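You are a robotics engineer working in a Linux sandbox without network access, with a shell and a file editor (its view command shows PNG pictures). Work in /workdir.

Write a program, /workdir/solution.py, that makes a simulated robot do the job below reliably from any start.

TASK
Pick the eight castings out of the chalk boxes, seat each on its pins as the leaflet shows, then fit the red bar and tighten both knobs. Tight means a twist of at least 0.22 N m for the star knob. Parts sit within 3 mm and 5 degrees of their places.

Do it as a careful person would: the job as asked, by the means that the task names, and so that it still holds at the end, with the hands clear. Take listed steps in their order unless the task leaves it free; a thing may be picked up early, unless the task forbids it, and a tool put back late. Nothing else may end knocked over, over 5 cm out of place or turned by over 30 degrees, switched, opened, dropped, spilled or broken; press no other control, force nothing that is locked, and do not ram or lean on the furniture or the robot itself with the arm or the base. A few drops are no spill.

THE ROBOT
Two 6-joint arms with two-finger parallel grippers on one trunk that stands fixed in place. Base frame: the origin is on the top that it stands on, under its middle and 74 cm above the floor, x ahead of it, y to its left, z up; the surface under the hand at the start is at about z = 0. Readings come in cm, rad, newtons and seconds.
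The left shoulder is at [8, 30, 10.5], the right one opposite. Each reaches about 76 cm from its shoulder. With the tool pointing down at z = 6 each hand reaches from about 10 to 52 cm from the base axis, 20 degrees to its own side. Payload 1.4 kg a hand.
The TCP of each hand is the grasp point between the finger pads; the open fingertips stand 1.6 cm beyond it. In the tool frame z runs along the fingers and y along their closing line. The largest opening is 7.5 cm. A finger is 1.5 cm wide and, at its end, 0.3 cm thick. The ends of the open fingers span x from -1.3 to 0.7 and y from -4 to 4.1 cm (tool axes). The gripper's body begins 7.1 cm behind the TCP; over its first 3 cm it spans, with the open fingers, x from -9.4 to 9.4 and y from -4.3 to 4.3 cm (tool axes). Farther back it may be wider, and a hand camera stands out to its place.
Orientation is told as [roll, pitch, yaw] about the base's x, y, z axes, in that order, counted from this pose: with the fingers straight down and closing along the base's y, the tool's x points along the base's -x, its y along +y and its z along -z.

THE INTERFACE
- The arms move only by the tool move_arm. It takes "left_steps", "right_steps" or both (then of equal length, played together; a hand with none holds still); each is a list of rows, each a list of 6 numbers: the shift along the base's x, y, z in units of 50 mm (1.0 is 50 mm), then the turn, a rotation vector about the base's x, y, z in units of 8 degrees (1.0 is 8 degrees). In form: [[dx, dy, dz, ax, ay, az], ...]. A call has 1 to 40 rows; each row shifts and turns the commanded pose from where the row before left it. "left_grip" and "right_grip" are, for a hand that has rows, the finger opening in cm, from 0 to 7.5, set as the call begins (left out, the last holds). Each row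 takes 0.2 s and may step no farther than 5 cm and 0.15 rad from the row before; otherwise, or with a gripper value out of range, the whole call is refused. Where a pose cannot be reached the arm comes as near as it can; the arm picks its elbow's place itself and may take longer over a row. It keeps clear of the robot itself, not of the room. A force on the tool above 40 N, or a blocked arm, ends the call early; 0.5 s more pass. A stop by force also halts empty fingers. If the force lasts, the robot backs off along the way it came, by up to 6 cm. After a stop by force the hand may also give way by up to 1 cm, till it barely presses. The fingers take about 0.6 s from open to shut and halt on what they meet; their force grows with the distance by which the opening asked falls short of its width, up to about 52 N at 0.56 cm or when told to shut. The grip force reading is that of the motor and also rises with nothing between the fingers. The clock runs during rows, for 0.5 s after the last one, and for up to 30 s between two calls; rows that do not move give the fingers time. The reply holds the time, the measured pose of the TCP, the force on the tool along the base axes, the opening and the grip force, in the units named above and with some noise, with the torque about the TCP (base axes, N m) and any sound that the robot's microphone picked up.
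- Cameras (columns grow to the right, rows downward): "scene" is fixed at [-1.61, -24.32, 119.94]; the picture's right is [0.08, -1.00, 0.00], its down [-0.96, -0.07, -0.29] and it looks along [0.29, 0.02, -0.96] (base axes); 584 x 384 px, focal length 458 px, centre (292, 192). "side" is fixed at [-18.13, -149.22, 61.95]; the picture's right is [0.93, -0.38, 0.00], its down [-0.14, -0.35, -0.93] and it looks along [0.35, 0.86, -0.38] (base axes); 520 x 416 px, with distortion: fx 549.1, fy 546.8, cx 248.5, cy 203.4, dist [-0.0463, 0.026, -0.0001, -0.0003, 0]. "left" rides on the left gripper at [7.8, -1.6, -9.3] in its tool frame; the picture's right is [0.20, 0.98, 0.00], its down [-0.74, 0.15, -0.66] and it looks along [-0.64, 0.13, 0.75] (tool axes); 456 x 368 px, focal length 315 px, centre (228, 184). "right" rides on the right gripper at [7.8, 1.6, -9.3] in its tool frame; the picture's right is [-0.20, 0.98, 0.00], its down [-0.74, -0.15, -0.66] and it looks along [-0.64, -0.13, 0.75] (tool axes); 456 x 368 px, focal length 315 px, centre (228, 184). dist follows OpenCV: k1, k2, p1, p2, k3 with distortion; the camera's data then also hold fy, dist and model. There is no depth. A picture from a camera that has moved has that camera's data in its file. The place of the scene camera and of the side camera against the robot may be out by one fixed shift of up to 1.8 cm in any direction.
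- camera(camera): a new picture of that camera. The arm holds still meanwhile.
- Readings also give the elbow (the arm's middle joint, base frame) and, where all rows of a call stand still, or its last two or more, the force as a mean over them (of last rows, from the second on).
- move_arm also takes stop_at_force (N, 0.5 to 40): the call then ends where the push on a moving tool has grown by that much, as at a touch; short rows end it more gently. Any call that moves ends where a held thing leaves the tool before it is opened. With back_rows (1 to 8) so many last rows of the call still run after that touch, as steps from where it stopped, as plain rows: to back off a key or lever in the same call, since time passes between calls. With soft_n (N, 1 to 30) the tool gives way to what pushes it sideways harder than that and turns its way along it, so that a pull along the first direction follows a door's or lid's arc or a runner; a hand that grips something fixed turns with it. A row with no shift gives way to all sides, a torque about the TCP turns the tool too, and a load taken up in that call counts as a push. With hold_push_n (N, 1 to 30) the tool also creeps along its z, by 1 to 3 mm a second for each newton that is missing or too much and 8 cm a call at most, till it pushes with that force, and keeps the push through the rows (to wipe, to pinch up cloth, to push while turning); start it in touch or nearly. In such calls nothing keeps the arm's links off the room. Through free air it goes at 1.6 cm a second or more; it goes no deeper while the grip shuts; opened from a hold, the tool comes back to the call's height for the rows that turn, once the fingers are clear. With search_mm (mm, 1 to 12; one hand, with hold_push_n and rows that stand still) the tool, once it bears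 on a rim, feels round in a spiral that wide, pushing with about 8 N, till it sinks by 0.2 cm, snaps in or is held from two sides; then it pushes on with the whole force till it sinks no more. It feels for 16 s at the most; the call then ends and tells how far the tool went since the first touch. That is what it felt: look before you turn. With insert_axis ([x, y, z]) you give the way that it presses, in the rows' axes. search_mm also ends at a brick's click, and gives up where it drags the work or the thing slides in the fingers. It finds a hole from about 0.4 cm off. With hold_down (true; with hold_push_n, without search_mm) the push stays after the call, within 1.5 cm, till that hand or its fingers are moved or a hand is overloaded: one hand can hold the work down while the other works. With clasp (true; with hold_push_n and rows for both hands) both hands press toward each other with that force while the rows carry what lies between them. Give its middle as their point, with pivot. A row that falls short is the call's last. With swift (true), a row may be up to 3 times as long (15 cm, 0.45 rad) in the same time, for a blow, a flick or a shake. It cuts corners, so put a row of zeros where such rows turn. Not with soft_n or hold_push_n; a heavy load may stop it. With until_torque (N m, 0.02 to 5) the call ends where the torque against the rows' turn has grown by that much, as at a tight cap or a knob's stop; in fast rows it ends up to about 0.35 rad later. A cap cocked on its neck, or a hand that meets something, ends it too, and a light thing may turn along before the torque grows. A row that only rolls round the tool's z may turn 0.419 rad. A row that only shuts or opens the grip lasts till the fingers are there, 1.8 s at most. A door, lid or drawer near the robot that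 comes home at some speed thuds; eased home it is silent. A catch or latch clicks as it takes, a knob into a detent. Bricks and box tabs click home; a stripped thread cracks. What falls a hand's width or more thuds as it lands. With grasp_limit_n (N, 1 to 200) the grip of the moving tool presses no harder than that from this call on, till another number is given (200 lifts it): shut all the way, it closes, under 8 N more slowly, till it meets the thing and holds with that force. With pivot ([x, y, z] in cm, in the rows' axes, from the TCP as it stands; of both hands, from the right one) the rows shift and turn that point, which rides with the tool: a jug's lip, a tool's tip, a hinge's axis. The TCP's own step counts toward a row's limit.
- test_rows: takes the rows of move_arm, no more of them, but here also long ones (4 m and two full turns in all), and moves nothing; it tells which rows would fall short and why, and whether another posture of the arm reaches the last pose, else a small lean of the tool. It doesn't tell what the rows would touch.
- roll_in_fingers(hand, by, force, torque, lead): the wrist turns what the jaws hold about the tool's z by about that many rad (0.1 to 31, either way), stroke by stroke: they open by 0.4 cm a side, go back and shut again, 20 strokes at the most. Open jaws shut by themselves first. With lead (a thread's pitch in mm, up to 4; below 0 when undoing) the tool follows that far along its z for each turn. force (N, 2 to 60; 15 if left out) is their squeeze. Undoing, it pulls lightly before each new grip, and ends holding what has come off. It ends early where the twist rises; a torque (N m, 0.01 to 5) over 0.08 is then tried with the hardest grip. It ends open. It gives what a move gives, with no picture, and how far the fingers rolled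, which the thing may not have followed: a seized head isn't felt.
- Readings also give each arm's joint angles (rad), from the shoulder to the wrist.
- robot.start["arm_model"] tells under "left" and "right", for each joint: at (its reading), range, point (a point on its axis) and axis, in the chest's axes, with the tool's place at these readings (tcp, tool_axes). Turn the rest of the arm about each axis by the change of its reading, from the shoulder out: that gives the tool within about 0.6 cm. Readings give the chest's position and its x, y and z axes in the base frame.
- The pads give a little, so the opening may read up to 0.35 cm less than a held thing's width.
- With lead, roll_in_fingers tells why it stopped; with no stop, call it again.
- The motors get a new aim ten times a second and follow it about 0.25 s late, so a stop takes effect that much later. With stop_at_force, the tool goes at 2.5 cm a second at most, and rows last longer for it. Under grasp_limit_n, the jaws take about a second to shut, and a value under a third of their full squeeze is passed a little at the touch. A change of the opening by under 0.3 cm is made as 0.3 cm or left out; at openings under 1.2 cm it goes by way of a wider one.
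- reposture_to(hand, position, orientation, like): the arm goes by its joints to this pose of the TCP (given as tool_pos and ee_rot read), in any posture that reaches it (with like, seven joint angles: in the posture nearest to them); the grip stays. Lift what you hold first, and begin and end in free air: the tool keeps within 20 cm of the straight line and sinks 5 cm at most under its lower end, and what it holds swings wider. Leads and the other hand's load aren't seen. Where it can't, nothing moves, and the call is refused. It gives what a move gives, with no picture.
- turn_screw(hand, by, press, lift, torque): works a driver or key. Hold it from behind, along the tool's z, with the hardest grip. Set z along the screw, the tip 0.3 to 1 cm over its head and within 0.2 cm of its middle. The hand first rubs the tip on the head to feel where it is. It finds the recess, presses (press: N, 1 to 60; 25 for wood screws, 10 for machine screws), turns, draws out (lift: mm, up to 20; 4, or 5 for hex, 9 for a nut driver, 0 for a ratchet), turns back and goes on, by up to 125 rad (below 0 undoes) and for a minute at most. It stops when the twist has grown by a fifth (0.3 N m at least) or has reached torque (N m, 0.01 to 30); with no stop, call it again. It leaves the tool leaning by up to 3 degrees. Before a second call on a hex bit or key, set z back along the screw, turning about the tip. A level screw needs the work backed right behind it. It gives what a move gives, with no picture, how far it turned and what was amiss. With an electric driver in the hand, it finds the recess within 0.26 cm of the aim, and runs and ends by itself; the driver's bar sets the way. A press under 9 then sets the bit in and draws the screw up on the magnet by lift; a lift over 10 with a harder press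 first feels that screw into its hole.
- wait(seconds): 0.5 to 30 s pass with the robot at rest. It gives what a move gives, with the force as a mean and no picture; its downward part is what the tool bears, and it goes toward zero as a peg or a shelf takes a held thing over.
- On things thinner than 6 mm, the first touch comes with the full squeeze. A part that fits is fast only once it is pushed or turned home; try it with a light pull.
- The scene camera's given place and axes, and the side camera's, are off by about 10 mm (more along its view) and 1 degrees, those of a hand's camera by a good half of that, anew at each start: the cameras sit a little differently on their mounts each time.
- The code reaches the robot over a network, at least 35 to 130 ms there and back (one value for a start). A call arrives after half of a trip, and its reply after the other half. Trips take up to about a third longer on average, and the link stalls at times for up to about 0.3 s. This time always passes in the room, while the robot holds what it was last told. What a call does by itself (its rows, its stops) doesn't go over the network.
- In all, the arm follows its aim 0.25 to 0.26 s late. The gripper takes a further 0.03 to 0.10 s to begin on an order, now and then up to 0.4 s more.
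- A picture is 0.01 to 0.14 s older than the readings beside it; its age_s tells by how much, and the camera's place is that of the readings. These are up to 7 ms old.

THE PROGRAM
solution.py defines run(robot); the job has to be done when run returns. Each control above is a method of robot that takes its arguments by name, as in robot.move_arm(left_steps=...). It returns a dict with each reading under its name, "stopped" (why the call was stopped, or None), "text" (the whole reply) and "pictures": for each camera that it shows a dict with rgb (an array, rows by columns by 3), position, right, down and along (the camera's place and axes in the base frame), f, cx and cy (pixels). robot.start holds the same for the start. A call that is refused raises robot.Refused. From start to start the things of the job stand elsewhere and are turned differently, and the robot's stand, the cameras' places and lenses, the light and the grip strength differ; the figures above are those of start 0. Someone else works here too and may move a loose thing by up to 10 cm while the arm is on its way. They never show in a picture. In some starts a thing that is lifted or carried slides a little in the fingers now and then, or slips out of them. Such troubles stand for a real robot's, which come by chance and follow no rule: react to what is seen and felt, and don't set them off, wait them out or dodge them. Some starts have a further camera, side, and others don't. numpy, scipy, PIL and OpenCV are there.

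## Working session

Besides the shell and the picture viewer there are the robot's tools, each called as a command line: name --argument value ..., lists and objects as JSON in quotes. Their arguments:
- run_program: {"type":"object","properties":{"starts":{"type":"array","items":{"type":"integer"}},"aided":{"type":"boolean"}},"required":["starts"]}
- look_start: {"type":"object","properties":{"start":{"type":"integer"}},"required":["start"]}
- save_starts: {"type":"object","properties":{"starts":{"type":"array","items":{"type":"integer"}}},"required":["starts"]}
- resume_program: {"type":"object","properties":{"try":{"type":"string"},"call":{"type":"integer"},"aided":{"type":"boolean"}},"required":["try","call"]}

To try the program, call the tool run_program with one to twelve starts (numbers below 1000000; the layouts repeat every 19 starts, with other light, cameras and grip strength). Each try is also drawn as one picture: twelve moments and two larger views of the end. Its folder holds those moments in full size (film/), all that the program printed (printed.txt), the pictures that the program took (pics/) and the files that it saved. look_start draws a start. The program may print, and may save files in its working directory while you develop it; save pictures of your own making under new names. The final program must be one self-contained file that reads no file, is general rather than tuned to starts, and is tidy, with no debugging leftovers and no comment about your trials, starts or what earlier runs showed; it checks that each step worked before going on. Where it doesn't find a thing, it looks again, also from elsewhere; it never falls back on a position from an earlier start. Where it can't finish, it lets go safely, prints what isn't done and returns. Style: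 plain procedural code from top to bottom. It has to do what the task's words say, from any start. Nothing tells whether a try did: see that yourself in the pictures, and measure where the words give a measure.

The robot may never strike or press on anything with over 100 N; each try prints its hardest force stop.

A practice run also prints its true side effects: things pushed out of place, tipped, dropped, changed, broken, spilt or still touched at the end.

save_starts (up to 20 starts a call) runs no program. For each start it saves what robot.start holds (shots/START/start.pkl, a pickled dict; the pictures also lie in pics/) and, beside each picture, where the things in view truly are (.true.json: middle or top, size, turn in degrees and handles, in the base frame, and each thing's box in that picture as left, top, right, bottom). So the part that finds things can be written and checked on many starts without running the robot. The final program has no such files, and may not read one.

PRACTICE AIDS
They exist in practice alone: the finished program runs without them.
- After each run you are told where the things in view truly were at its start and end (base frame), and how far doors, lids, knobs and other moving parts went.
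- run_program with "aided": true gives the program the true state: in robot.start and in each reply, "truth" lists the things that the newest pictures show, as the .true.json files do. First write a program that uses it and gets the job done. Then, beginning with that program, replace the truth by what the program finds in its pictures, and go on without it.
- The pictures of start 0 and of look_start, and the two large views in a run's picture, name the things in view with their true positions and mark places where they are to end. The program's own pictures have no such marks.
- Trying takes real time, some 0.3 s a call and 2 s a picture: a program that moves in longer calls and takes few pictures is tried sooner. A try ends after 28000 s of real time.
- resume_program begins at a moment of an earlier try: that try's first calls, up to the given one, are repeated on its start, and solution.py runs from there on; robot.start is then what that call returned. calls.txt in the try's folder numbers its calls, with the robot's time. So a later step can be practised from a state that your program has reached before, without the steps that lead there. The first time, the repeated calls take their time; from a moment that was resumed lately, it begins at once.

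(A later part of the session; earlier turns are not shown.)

View /workdir/v/a.png

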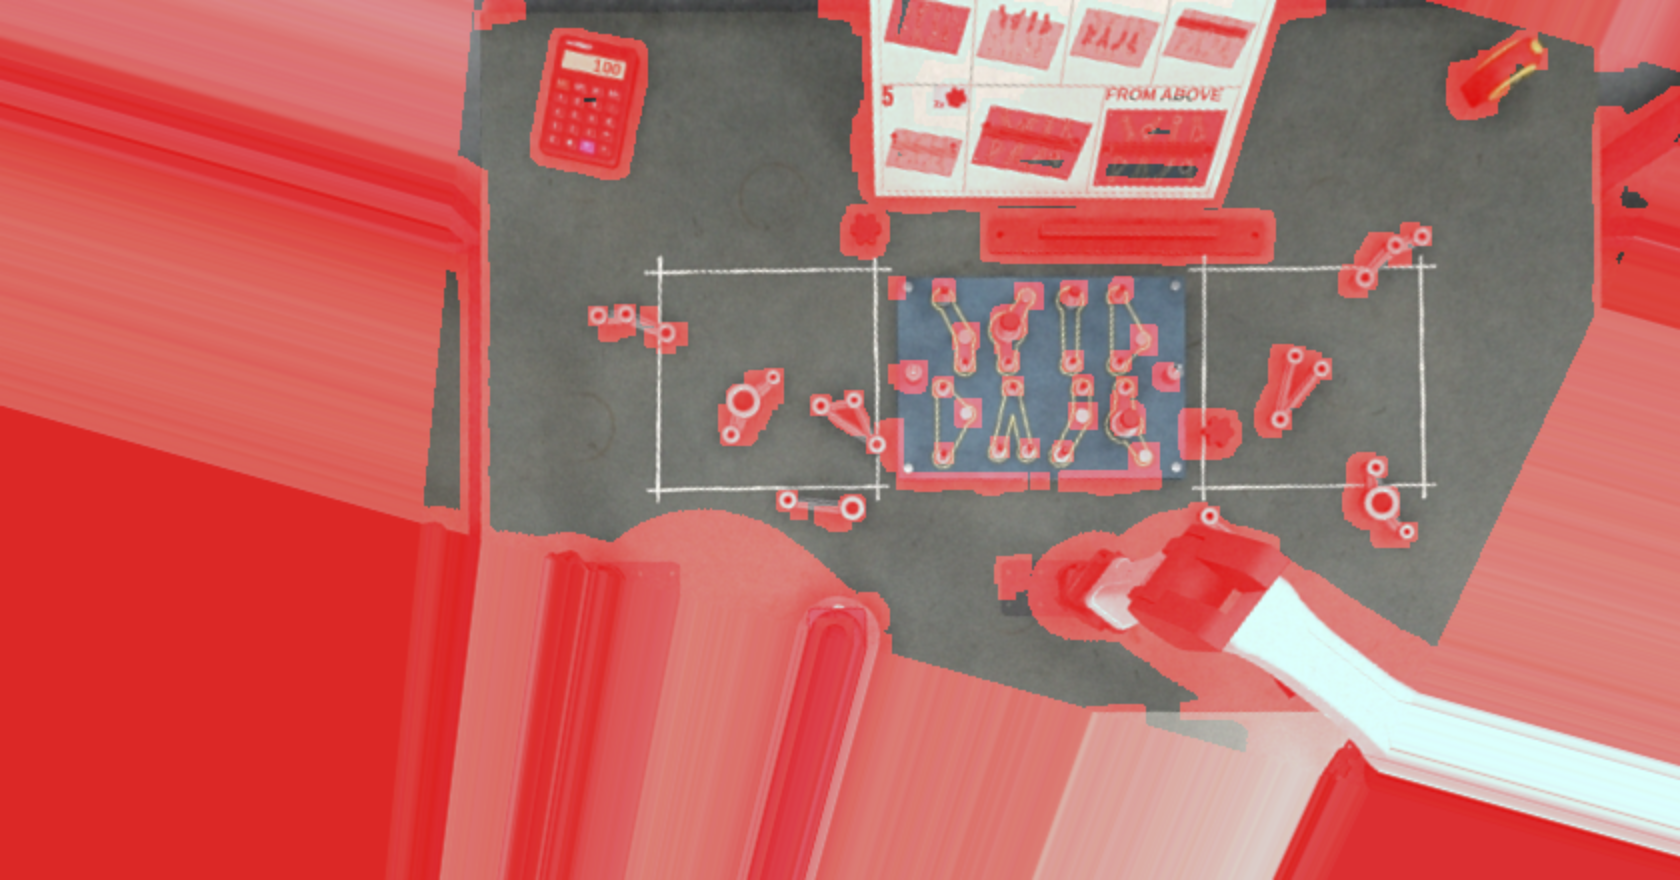

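```bash
cd /workdir && ls && wc -l src/* && cat build.sh hooks.py ed.py
```

```text
V.pkl
a1.py
a2.py
a3.py
a4.py
ba.py
ba2.pkl
ba2.py
ba3.py
ba4.py
build.sh
cal.py
dev.py
dv.py
ed.py
fing.py
fing2.py
hooks.py
kin.py
pics
runs
shots
sol.py
solution.py
src
start0
t_app.py
t_cal.py
t_hand.py
t_plan.py
t_sc2.py
t_scene.py
truth.py
v
views.pkl
vis.py
  108 src/00_head.py
   85 src/10_geom.py
  112 src/20_edges.py
  146 src/30_models.py
  194 src/40_find.py
  213 src/50_arm.py
  146 src/60_see.py
  154 src/65_things.py
   91 src/70_plan.py
  140 src/80_handle.py
   44 src/90_run.py
 1433 total
#!/bin/bash
# ./build.sh [extra.py] : sol.py = the program; solution.py = program + tracing (+ experiment)
cd /workdir; cat src/*.py > sol.py; cat sol.py hooks.py $1 > solution.py; python -m pyflakes sol.py 2>/dev/null; python -c "import sol"
# development only: wraps the functions of sol.py with tracing
import pickle as _pk, time as _tm, os as _os, traceback as _tb
np.set_printoptions(precision=2,suppress=True,linewidth=200)
_S=dict(n=0,t=0.,pic=0,depth=0,calls=0,job=None)
_os.makedirs('d',exist_ok=True)
def _p(*a): print('%4d %6.1f'%(_S['calls'],_S['t']),'  '*_S['depth']+' '.join(str(x) for x in a),flush=True)
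def _fmt(x):
    if isinstance(x,np.ndarray) and x.shape==(4,4): return '<%.2f %.2f %.2f yaw %.1f tilt %.1f>'%(*x[:3,3],yaw_of(x if x[2,2]>0 else x@DOWN)/DEG,tilt_of(x if x[2,2]>0 else x@DOWN)/DEG)
    if isinstance(x,dict):
        if 'robot' in x or 'shade' in x: return ''
        if 'command' in x: return x['side']
        if 'relief' in x: return x.get('name',x['kind'])
        return '{'+' '.join('%s=%s'%(k,_fmt(v)) for k,v in x.items() if k not in('covariance','good'))+'}'
    if isinstance(x,(float,np.floating)): return '%.2f'%x
    if isinstance(x,tuple): return '('+' '.join(_fmt(v) for v in x)+')'
    if isinstance(x,np.ndarray): return str(x).replace('\n','') if x.size<12 else ''
    return str(x)
def _trace(name,enter=True):
    f=globals().get(name)
    if f is None: return
    def g(*a,**k):
        if enter: _p(name,*[_fmt(x) for x in a]); _S['depth']+=1
        try: r=f(*a,**k)
        finally:
            if enter: _S['depth']-=1
        if r is not None or not enter: _p('=>' if enter else name,_fmt(r))
        return r
    globals()[name]=g
class _Robot:
    def __init__(s,r): s.r=r; s.start=r.start; s.Refused=r.Refused
    def __getattr__(s,n):
        f=getattr(s.r,n)
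        def g(**k):
            r=f(**k); _S['calls']+=1
            if 'time_s' in r: _S['t']=r['time_s']
            if r.get('stopped'): _p('STOPPED',r['stopped'])
            if n not in('move_arm','camera'): _p(n,k,r['text'].replace('\n',' | ')[:900])
            elif n=='move_arm':
                ex=[l for l in r['text'].split('\n') if l and not l.startswith(('left_','right_','time_s','chest','left joints','right joints','stops so far'))]
                if ex: _p('TEXT',' | '.join(ex)[:400])
            _S['last']=r
            return r
        return g
_drive=drive
def drive(job,arm,path,rest=2,touching=False,**k):
    q0=arm['q'].copy(); r=_drive(job,arm,path,rest,touching,**k); s=arm['side']
    e=tool_of(job,arm)[:3,3]-pose_at(job['belief'],s,path[-1])[:3,3]
    _p('drive',s[0],len(path),'err',e,'dq',np.degrees(arm['q']-path[-1]),'F',_S['last'][s+'_wrist_force'],'gap',arm['gap'])
    _S.setdefault('moves',[]).append((s,q0,np.array(path),arm['q'].copy(),arm['command'].copy(),touching))
    return r
_look=look
def look(job,arm):
    p=_look(job,arm); _S['pic']+=1; p['n']=_S['pic']; _p('look #%d'%p['n'],_fmt(p['tool']))
    _pk.dump({k:v for k,v in p.items() if k not in('colour','shade','red','blue','hidden')}|dict(belief=job['belief'].copy(),mount=arm['mount'],places=dict(job['places']),call=_S['calls']),open('d/%03d.pkl'%p['n'],'wb'))
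    return p
_scene=scene_picture
def scene_picture(job):
    p=_scene(job); _S['pic']+=1; p['n']=_S['pic']; _p('scene #%d'%p['n'])
    _pk.dump({k:v for k,v in p.items() if k not in('colour','shade','red','blue')}|dict(belief=job['belief'].copy()),open('d/%03d.pkl'%p['n'],'wb'))
    return p
_mn=match_near
def match_near(pic,model,T,*a,**k):
    f=_mn(pic,model,T,*a,**k); d=untwist(inv(T)@f['pose'])
    if f['match']>.5 or a[0]!=.25:
        _p('match',_fmt(model),'%.2f seen %.2f'%(f['match'],f['seen']),'d',np.degrees(d[:3]),d[3:])
    with open('d/fits.pkl','ab') as o: _pk.dump((pic.get('n'),model.get('name',model['kind']),inv(pic['pose'])@T,inv(pic['pose'])@f['pose'],f['match']),o)
    return f
_learn=learn
def learn(job,pic,place,fit):
    d=untwist(inv(place(job['belief']))@fit['pose']); r=_learn(job,pic,place,fit)
    if place is jig_of: _p('jig n',fit['count'],'%.2f'%fit['match'],np.degrees(d[:3]),d[3:])
    return r
_sv=survey
def survey(job,pic):
    _sv(job,pic); _p('survey',{n:_fmt(T) for n,T in job['places'].items() if n not in job['sure']},'leaflet',_fmt(job['leaflet']))
_cal=calibrate
def calibrate(job,arm,n):
    r=_cal(job,arm,n); _p('calibrated',r,job['belief'][:4],np.degrees(job['belief'][ARM_AT[arm['side']]]),untwist(inv(arm['given_mount'])@arm['mount'])); return r
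_pm=plan_move
def plan_move(job,name,*a,**k):
    r=_pm(job,name,*a,**k); m=job['models'][name]
    _p('plan',name,_fmt(job['places'][name]),_fmt(r),'' if r is None else 'lean %d cost %.1f'%(m['leans'][r['grip']]/DEG,m['costs'][r['grip']])); return r
_sf=set_fingers
def set_fingers(job,arm,opening,**k):
    r=_sf(job,arm,opening,**k); _p('fingers %.1f'%opening,'gap',arm['gap'],'force',r[arm['side']+'_grasp_force']); return r
def _checkpoint(name):
    f=globals().get(name)
    if f is None: return
    def g(job,*a,**k):
        _pk.dump({x:v for x,v in job.items() if x not in('robot','models','outlines','jig relief','close map','wide map')},open('d/job_%d.pkl'%_S['calls'],'wb'))
        _p('CHECKPOINT',name,*[_fmt(x) for x in a]); return f(job,*a,**k)
    globals()[name]=g
for _n in ('find','pick','seat','seated','set_down','line_up','recognise','fit_bar','screw_on','lower_bar','recover','put_back','in_place','tighten','insert'): _trace(_n)
for _n in ('load_casting','install'): _checkpoint(_n)
def resumed(robot,path):
    job=new_job.__wrapped__(robot,path) if hasattr(new_job,'__wrapped__') else None
    return job
def load_job(robot,path):
    saved=_pk.load(open(path,'rb')); global new_arm
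    keep=new_arm; new_arm=lambda start,side: saved['arms'][side]
    job=new_job(robot); new_arm=keep; job.update(saved); draw_maps(job); _S['calls']=int(path.split('_')[-1][:-4]); return job
_run=run
def run(robot):
    t=_tm.time()
    try: (globals().get('experiment') or _run)(_Robot(robot))
    except Exception: print(_tb.format_exc())
    _pk.dump(_S.get('moves'),open('d/moves.pkl','wb')); _p('END real',round(_tm.time()-t))
def sub(p,*pairs):
    p='/workdir/src/'+p; s=open(p).read()
    for a,b in zip(pairs[::2],pairs[1::2]):
        assert a in s,(p,a); s=s.replace(a,b)
    open(p,'w').write(s)
def func(p,name,new):
    import re
    p='/workdir/src/'+p; s=open(p).read()
    m=re.search(r'^def %s\(.*?(?=^def |^# -----|\Z)'%name,s,re.S|re.M); assert m,(p,name)
    tail=s[m.end():]
    s=s[:m.start()]+(new.strip('\n')+('\n\n\n' if tail else '\n') if new else '')+tail
    open(p,'w').write(s)
```

```bash
cd /workdir && cat src/00_head.py src/10_geom.py src/20_edges.py
```

```text
"""Load the pin jig: seat eight castings, fit the red keeper bar, tighten both star knobs.

Lengths are in cm and angles in rad. A pose is a 4 x 4 matrix. The scene camera gives the rough
places. The hand cameras give the exact ones: they see the fingers, the thing between them and
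the yellow outlines on the jig in one picture, so the arms' own errors drop out.
"""
import cv2
import numpy as np
from numpy.linalg import inv, norm
from scipy.ndimage import map_coordinates
from scipy.spatial.distance import cdist
from scipy.spatial.transform import Rotation

DEG = np.pi / 180
PIXEL_WEIGHT = 0.5

# ---------------------------------------------------------------- the robot

SIDES = ("left", "right")
BASE = {"left": (6.0, 30.0), "right": (6.0, -30.0)}
SHOULDER_Z, SHOULDER_OUT, UPPER_ARM, FOREARM = 10.5, 2.0, 26.4, (24.5, 6.0)
WRIST, HAND, TCP_OUT = 7.39, 16.64, 4.4
DOWN = np.diag([-1.0, 1.0, -1.0, 1.0])
JOINT_RANGE = {"left": np.array([[-1.7, -1.2, 0.6, -1.5, -1.45, -2.03], [2.55, 2.0, 3.0, 1.52, 1.45, 2.03]]),
               "right": np.array([[-2.55, -1.2, 0.6, -1.5, -1.45, -2.03], [1.7, 2.0, 3.0, 1.52, 1.45, 2.03]])}
# Friction makes a joint trail its command by about TRAIL; LEVER is its distance from the tool.
TRAIL = np.array([0.42, 1.5, 1.25, 1.4, 1.05, 0.8]) * DEG
LEVER = np.array([40.0, 40.0, 36.0, 25.0, 18.0, 8.0])
# Postures of the left arm: drawn in, turned out of the other's way, and out of the scene camera's view.
TUCKED = np.array([0.0, 0.0, 1.55, 1.35, 0.0, 0.0])
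ASIDE = np.array([1.1, 0.0, 1.55, 1.35, 0.0, 0.0])
AWAY = np.array([2.45, 0.5, 1.2, 1.2, 0.0, 0.0])
OPEN, TIP = 7.5, 1.6
# The hand may lean about its closing line, fingers outward, to reach farther.
LEANS = np.array([-24, -16, -8, 0, 8, 16, 24, 32, 38, 44]) * DEG
CAMERA_AT, VIEW_RAY = np.array([7.8, 0.0, -9.3]), np.array([-0.49, 0.0, 0.872])
# A finger's outline as its camera sees it, in tool axes, y counted from the gripping face.
FINGER_OUTLINE = np.array([[0.52, 2.23, -4.33], [0.57, 0.85, -1.17], [0.62, 0.31, 1.56],
                           [0.56, 0.05, 1.5], [-0.55, 0.04, 1.46], [-2.81, 0.12, -0.99]])
# Its cross sections: z, least x, greatest x, inner y, outer y.
FINGER_SECTIONS = [(1.55, -0.55, 0.62, 0.0, 0.3), (-1.15, -2.9, 0.6, 0.05, 0.85),
                   (-4.3, -5.8, 0.7, 0.15, 2.3), (-7.0, -7.5, 0.9, 0.3, 3.6)]

# ---------------------------------------------------------------- the work

# A casting is a set of bosses (x, y, radius, bore radius) joined by webs (boss, boss, half
# width at each end). Boss 0 lies under the bar; x points from there to the edge of the jig.
CASTING_HEIGHT, WEB_HEIGHT = 2.0, 1.4
SHAPES = {
    "steering arm": dict(bosses=[(0, 0, 1.1, 0.5), (3.4, 0, 1.1, 0.5), (8.2, 2.6, 1.2, 0.6)],
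                         webs=[(0, 1, 0.92, 0.92), (1, 2, 0.92, 0.72)], pinned=[0, 2]),
    "hub carrier": dict(bosses=[(0, 0, 1.1, 0.5), (4.4, 0, 2.1, 1.3), (8.4, 2.4, 0.9, 0.4)],
                        webs=[(0, 1, 0.82, 1.3), (1, 2, 1.1, 0.61)], pinned=[0, 1]),
    "drop link": dict(bosses=[(0, 0, 1.1, 0.5), (8.0, 0, 1.5, 0.8)],
                      webs=[(0, 1, 0.71, 0.9)], pinned=[0, 1]),
    "caliper bracket": dict(bosses=[(0, 0, 1.1, 0.5), (8.4, 0, 1.1, 0.5), (3.0, 2.9, 1.0, 0.4)],
                            webs=[(0, 1, 0.61, 0.61), (1, 2, 0.61, 0.61), (0, 2, 0.61, 0.61)], pinned=[0, 1]),
    "wishbone": dict(bosses=[(0, 0, 1.1, 0.5), (7.8, 1.8, 1.0, 0.5), (7.8, -1.8, 1.0, 0.5)],
                     webs=[(0, 1, 0.62, 0.62), (0, 2, 0.62, 0.62)], pinned=[0, 1, 2]),
}
# Where the jaws take each shape: x, y, the directions of the jaws' faces in degrees, width, cost.
# Grips that cost ROUGH_GRIP or more serve only to move a casting to a handier place.
ROUGH_GRIP = 2.0
GRIPS = {
    "steering arm": [(5.4, 1.1, [28], 1.7, 0.2), (3.37, 0.12, [14], 2.3, 0.6), (8.3, 2.65, [8, 48], 2.4, 2.0),
                     (8.4, 2.7, [-5, 62], 2.5, 3.0), (-0.2, 0, [-15, 15], 2.3, 2.5), (-0.3, 0, [-30, 30], 2.4, 3.5)],
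    "hub carrier": [(4.4, 0, [5, 15, 25], 4.2, 0.0), (4.4, 0, [-5, 35], 4.2, 0.4), (4.4, 0, [-15, 45], 4.2, 1.0),
                    (4.4, 0, [-25, 55], 4.3, 2.5)],
    "drop link": [(4.2, 0, [0], 1.65, 0.0), (8.0, 0, [-25, -12, 12, 25], 3.0, 2.0), (8.2, 0, [-40, 40], 3.1, 3.0)],
    "caliper bracket": [(3.0, 1.65, [0], 4.5, 0.0), (3.0, 1.6, [-10, 10], 4.6, 2.0), (8.6, 0, [-28, -14], 2.4, 3.0),
                        (-0.3, -0.1, [22, 37], 2.5, 3.5)],
    "wishbone": [(4.8, 0, [0], 3.9, 0.0), (7.8, 0, [0], 5.6, 2.0), (-0.2, 0, [-15, 15], 2.3, 3.0),
                 (-0.3, 0, [-30, 30], 2.4, 4.0)],
}
# The nests in the leaflet's order: shape, hand (-1 is its mirror image), row, y on the jig.
NESTS = {
    "far steering arm": ("steering arm", 1, 1, 9.48), "far hub carrier": ("hub carrier", -1, 1, 4.21),
    "drop link": ("drop link", 1, 1, -3.61), "far caliper bracket": ("caliper bracket", -1, 1, -9.43),
    "near caliper bracket": ("caliper bracket", 1, -1, 12.23), "wishbone": ("wishbone", 1, -1, 3.61),
    "near steering arm": ("steering arm", -1, -1, -4.97), "near hub carrier": ("hub carrier", 1, -1, -10.23),
}
ROW_X, OUTLINE_GAP = 1.52, 0.1
# The jig's origin is the middle of its plate's top.
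PLATE_HALF, PLATE_TOP = (12.5, 17.8), 1.0
PAD_TOP, INNER_PIN_TOP, PIN_TOP, POST_TOP, STUD_TOP, STUD_Y = 0.5, 2.3, 3.6, 2.5, 4.4, 15.8
JIG_CELL = 0.05
RIM_IN, RIM_OUT, RIM_Z, RING_POINTS = 0.01, 0.04, 0.03, 28
BAR_HALF, BAR_THICK, RIB_HALF, RIB_TOP = (17.2, 2.2), 0.6, (11.0, 0.6), 2.4
KNOB_HEIGHT, STAR_FOOT, STAR_CORE, LOBE_OUT, LOBE_RADIUS = 2.7, 1.7, 1.3, 1.36, 0.54
LEAFLET_SLOPE, WALL_X = 2.75, 75.0
# The robot's post and the feet of its arms: x, y, radius, height.
FIXTURES = [(0, 0, 6.5, 4.0), (0, 0, 4.0, 100.0), (6, 30, 5.5, 30.0), (6, -30, 5.5, 30.0)]
# The height maps: corner and number of cells.
MAP, MAP_CELL = (np.array([-30.0, -105.0]), (440, 840)), 0.25
# Where things are looked for: corner and size.
TABLE = np.array([-10.0, -95.0]), (85, 190)

# ---------------------------------------------------------------- the belief

# One vector holds what the hand cameras teach: the jig's x, y, yaw and z, the x, y and yaw of the
# loose thing in view, and for each arm six joint offsets, two sags and the camera's tilt.
JIG_AT, LOOSE_AT = slice(0, 4), slice(4, 7)
ARM_AT = {"left": slice(7, 18), "right": slice(18, 29)}
DOUBT = np.r_[4.0, 4.0, 0.05, 0.1, 4.0, 4.0, 0.5, np.tile(np.repeat([2.0, 0.7, 0.6], [6, 2, 3]) * DEG, 2)]
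VIEW_NOISE = np.array([0.3 * DEG] * 3 + [0.12] * 3)
# How far a fit may stray from its prior, for a thing on the table and for one in the hand.
ON_TABLE = np.array([0.015, 0.015, 0.1, 0.6, 0.6, 0.3])
IN_HAND = np.array([0.03, 0.03, 0.1, 0.3, 0.3, 0.1])

# ---------------------------------------------------------------- poses

def turn(x=0.0, y=0.0, z=0.0):
    """The pose that turns by this rotation vector."""
    T = np.eye(4)
    T[:3, :3] = cv2.Rodrigues(np.array([x, y, z], float))[0]
    return T


def shift(x=0.0, y=0.0, z=0.0):
    T = np.eye(4)
    T[:3, 3] = x, y, z
    return T


def flat(x, y, yaw, z=0.0):
    """The pose of a thing that lies level."""
    return shift(x, y, z) @ turn(z=yaw)


def twist(v):
    """The pose of six numbers: rotation vector, then shift."""
    return shift(*v[3:6]) @ turn(*v[:3])


def untwist(T):
    return np.r_[Rotation.from_matrix(T[:3, :3]).as_rotvec(), T[:3, 3]]


def yaw_of(T):
    return np.arctan2(T[1, 0] - T[0, 1], T[0, 0] + T[1, 1])


def tilt_of(T):
    return np.arccos(np.clip(T[2, 2], -1, 1))


def levelled(T, z=None):
    return flat(T[0, 3], T[1, 3], yaw_of(T), T[2, 3] if z is None else z)


def apply(T, points):
    return np.asarray(points) @ T[:3, :3].T + T[:3, 3]


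def at_height(xy, z):
    xy = np.asarray(xy, float)
    return np.concatenate([xy, np.broadcast_to(z, xy.shape[:-1])[..., None]], -1)


def spokes(count):
    angles = np.arange(count) * 2 * np.pi / count
    return np.c_[np.cos(angles), np.sin(angles)]


def wrap(angle):
    return (angle + np.pi) % (2 * np.pi) - np.pi


def forward(side, q):
    """The tool's pose at joint angles (azimuth, shoulder, elbow, pitch, yaw, roll)."""
    return (shift(*BASE[side], SHOULDER_Z) @ turn(z=q[0]) @ shift(SHOULDER_OUT) @ turn(y=q[1])
            @ shift(z=UPPER_ARM) @ turn(y=q[2] - np.pi / 2) @ shift(FOREARM[0], 0, FOREARM[1])
            @ turn(y=q[3] - np.pi / 2) @ shift(z=-WRIST) @ turn(x=q[4]) @ shift(z=-HAND)
            @ turn(z=q[5]) @ shift(-TCP_OUT) @ DOWN)


def inverse(side, T):
    """The joint angles for one tool pose or a stack of them. Too far a pose gives a straight elbow."""
    x, z = T[..., :3, 0], T[..., :3, 2]
    w = T[..., :3, 3] - TCP_OUT * x - HAND * z - [*BASE[side], SHOULDER_Z]
    azimuth = np.arctan2(w[..., 1], w[..., 0])
    c, s = np.cos(azimuth), np.sin(azimuth)
    yaw = np.arcsin(np.clip(c * z[..., 1] - s * z[..., 0], -1, 1))
    pitch = np.arctan2(-c * z[..., 0] - s * z[..., 1], -z[..., 2])
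    ahead = np.stack([c * np.cos(pitch), s * np.cos(pitch), -np.sin(pitch)], -1)
    roll = np.arctan2(-(x * np.cross(ahead, z)).sum(-1), -(x * ahead).sum(-1))
    r = np.hypot(w[..., 0], w[..., 1]) - SHOULDER_OUT + WRIST * np.sin(pitch)
    h = w[..., 2] + WRIST * np.cos(pitch)
    length = np.hypot(*FOREARM)
    bend = np.arccos(np.clip((r * r + h * h - UPPER_ARM ** 2 - length ** 2) / (2 * UPPER_ARM * length), -1, 1))
    shoulder = np.arctan2(r, h) - np.arctan2(length * np.sin(bend), UPPER_ARM + length * np.cos(bend))
    elbow = bend + np.arctan2(FOREARM[1], FOREARM[0])
    return np.stack([azimuth, shoulder, elbow, pitch + np.pi - shoulder - elbow, yaw, roll], -1)

# ---------------------------------------------------------------- pictures and edges

def prepared(picture):
    """Adds the given camera pose and the channels that the finders work on."""
    rgb = picture["rgb"].astype(np.float32)
    axes = Rotation.from_matrix(np.c_[picture["right"], picture["down"], picture["along"]])
    given = shift(*picture["position"])
    given[:3, :3] = axes.as_matrix()
    red, green, blue, shade = (cv2.GaussianBlur(np.log(channel + 30), (0, 0), 0.7)
                               for channel in (*cv2.split(rgb), rgb.mean(2)))
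    return dict(picture, given=given, pose=given, colour=rgb, shade=shade, red=red - green, blue=blue - red,
                hidden=np.zeros_like(shade))


def project(pic, T, points):
    """The pixels of points of a thing whose pose is T."""
    p = apply(inv(pic["pose"]) @ T, points)
    return p[..., :2] / np.maximum(p[..., 2:], 0.1) * pic["f"] + [pic["cx"], pic["cy"]]


def on_plane(pic, camera, pixels, z):
    """Where the rays of these pixels meet the plane at height z, and how far off that is."""
    rays = at_height((pixels - [pic["cx"], pic["cy"]]) / pic["f"], 1.0) @ camera[:3, :3].T
    depth = (z - camera[2, 3]) / np.minimum(rays[..., 2], -1e-3)
    return camera[:2, 3] + rays[..., :2] * depth[..., None], depth


def sample(image, pixels):
    uv = (pixels.reshape(-1, pixels.shape[-2], 2) - 0.5).astype(np.float32)
    values = [cv2.remap(image, uv[i:i + 30000], None, cv2.INTER_LINEAR, borderMode=cv2.BORDER_REPLICATE)
              for i in range(0, len(uv), 30000)]
    return np.concatenate(values).reshape(pixels.shape[:-1] + image.shape[2:])


def in_sight(pic, pixels):
    rows, columns = pic["hidden"].shape
    inside = ((pixels > 2) & (pixels < [columns - 2, rows - 2])).all(-1)
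    return inside & (sample(pic["hidden"], pixels) < 0.5)


def edge_points(points, along, brighter):
    """Edge model: each point with a step along its edge and a step toward the brighter side."""
    return np.stack([points, points + 0.02 * along, points + 0.02 * brighter], 1)


def level_edges(xy, z, brighter):
    return edge_points(at_height(xy, z), at_height(brighter[:, ::-1] * [-1, 1], 0.0), at_height(brighter, 0.0))


def edge_pixels(pic, T, edges):
    uv = project(pic, T, edges)
    normal = (uv[:, 1] - uv[:, 0])[:, ::-1] * [-1, 1]
    normal *= (np.sign((normal * (uv[:, 2] - uv[:, 0])).sum(1)) / (norm(normal, axis=1) + 1e-9))[:, None]
    return uv[:, 0], normal


def best_shift(pic, channel, edges, T, shifts, blur=1.5):
    """Of T moved by each of these shifts, the pose whose edges match best, and its score."""
    image = cv2.GaussianBlur(pic[channel], (0, 0), blur)
    normal = edge_pixels(pic, T, edges)[1] * blur
    uv = project(pic, T, edges[:, 0] + shifts[:, None])
    slope = sample(image, uv + normal) - sample(image, uv - normal)
    score = (np.tanh(slope / 0.12) * in_sight(pic, uv)).mean(1)
    return T @ shift(*shifts[score.argmax()]), score.max()


def linearised(function, v):
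    value = function(v)
    return value, np.stack([(function(v + 1e-3 * d) - value) / 1e-3 for d in np.eye(len(v))], 1)


def solve(residuals, v, steps, soft):
    """Gauss-Newton steps on robustly weighted pixel errors and a unit prior: result and covariance."""
    for _ in range(steps):
        r, jacobian = linearised(residuals, v)
        weighted = jacobian.T / (1 + (r / soft) ** 2) * PIXEL_WEIGHT
        covariance = inv(weighted @ jacobian + np.eye(len(v)))
        v = v - covariance @ (weighted @ r + v)
    return v, covariance


def fit_edges(pic, channel, edges, prior, spread, start=None, reaches=(6, 4, 2.5, 1.5)):
    """The pose near the prior that lays the model on the picture's edges.

    spread is the prior's uncertainty as a twist. The result also has the pose's covariance, the
    share of the model that is in sight, and the share of that which lies on edges.
    """
    v = np.zeros(6) if start is None else untwist(inv(prior) @ start) / spread
    for reach in reaches:
        uv, normal = edge_pixels(pic, prior @ twist(v * spread), edges)
        steps = np.arange(-reach - 1, reach + 1.1, 0.25)
        profile = sample(pic[channel], uv[:, None] + steps[:, None] * normal[:, None])
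        slope, steps = profile[:, 8:] - profile[:, :-8], steps[4:-4]
        pick = (slope * np.exp(-0.5 * (steps / reach) ** 2)).argmax(1)
        seen = in_sight(pic, uv)
        good = seen & (slope[np.arange(len(uv)), pick] > 0.06) & (abs(steps[pick]) < reach)
        goal = ((uv + steps[pick, None] * normal) * normal).sum(1)

        def errors(v):
            return ((project(pic, prior @ twist(v * spread), edges[:, 0]) * normal).sum(1) - goal)[good]

        v, covariance = solve(errors, v, 3, reach / 3)
    good[good] = abs(errors(v)) < 1.0
    return dict(pose=prior @ twist(v * spread), covariance=covariance * np.outer(spread, spread),
                good=good, seen=seen.mean(), match=good.sum() / max(seen.sum(), 25))


def grid_of(*spans):
    """All points of a grid, each axis given as (half width, step)."""
    axes = [np.arange(-half, half + 1e-6, step) for half, step in spans]
    return np.stack(np.meshgrid(*axes, indexing="ij"), -1).reshape(-1, len(spans))
```

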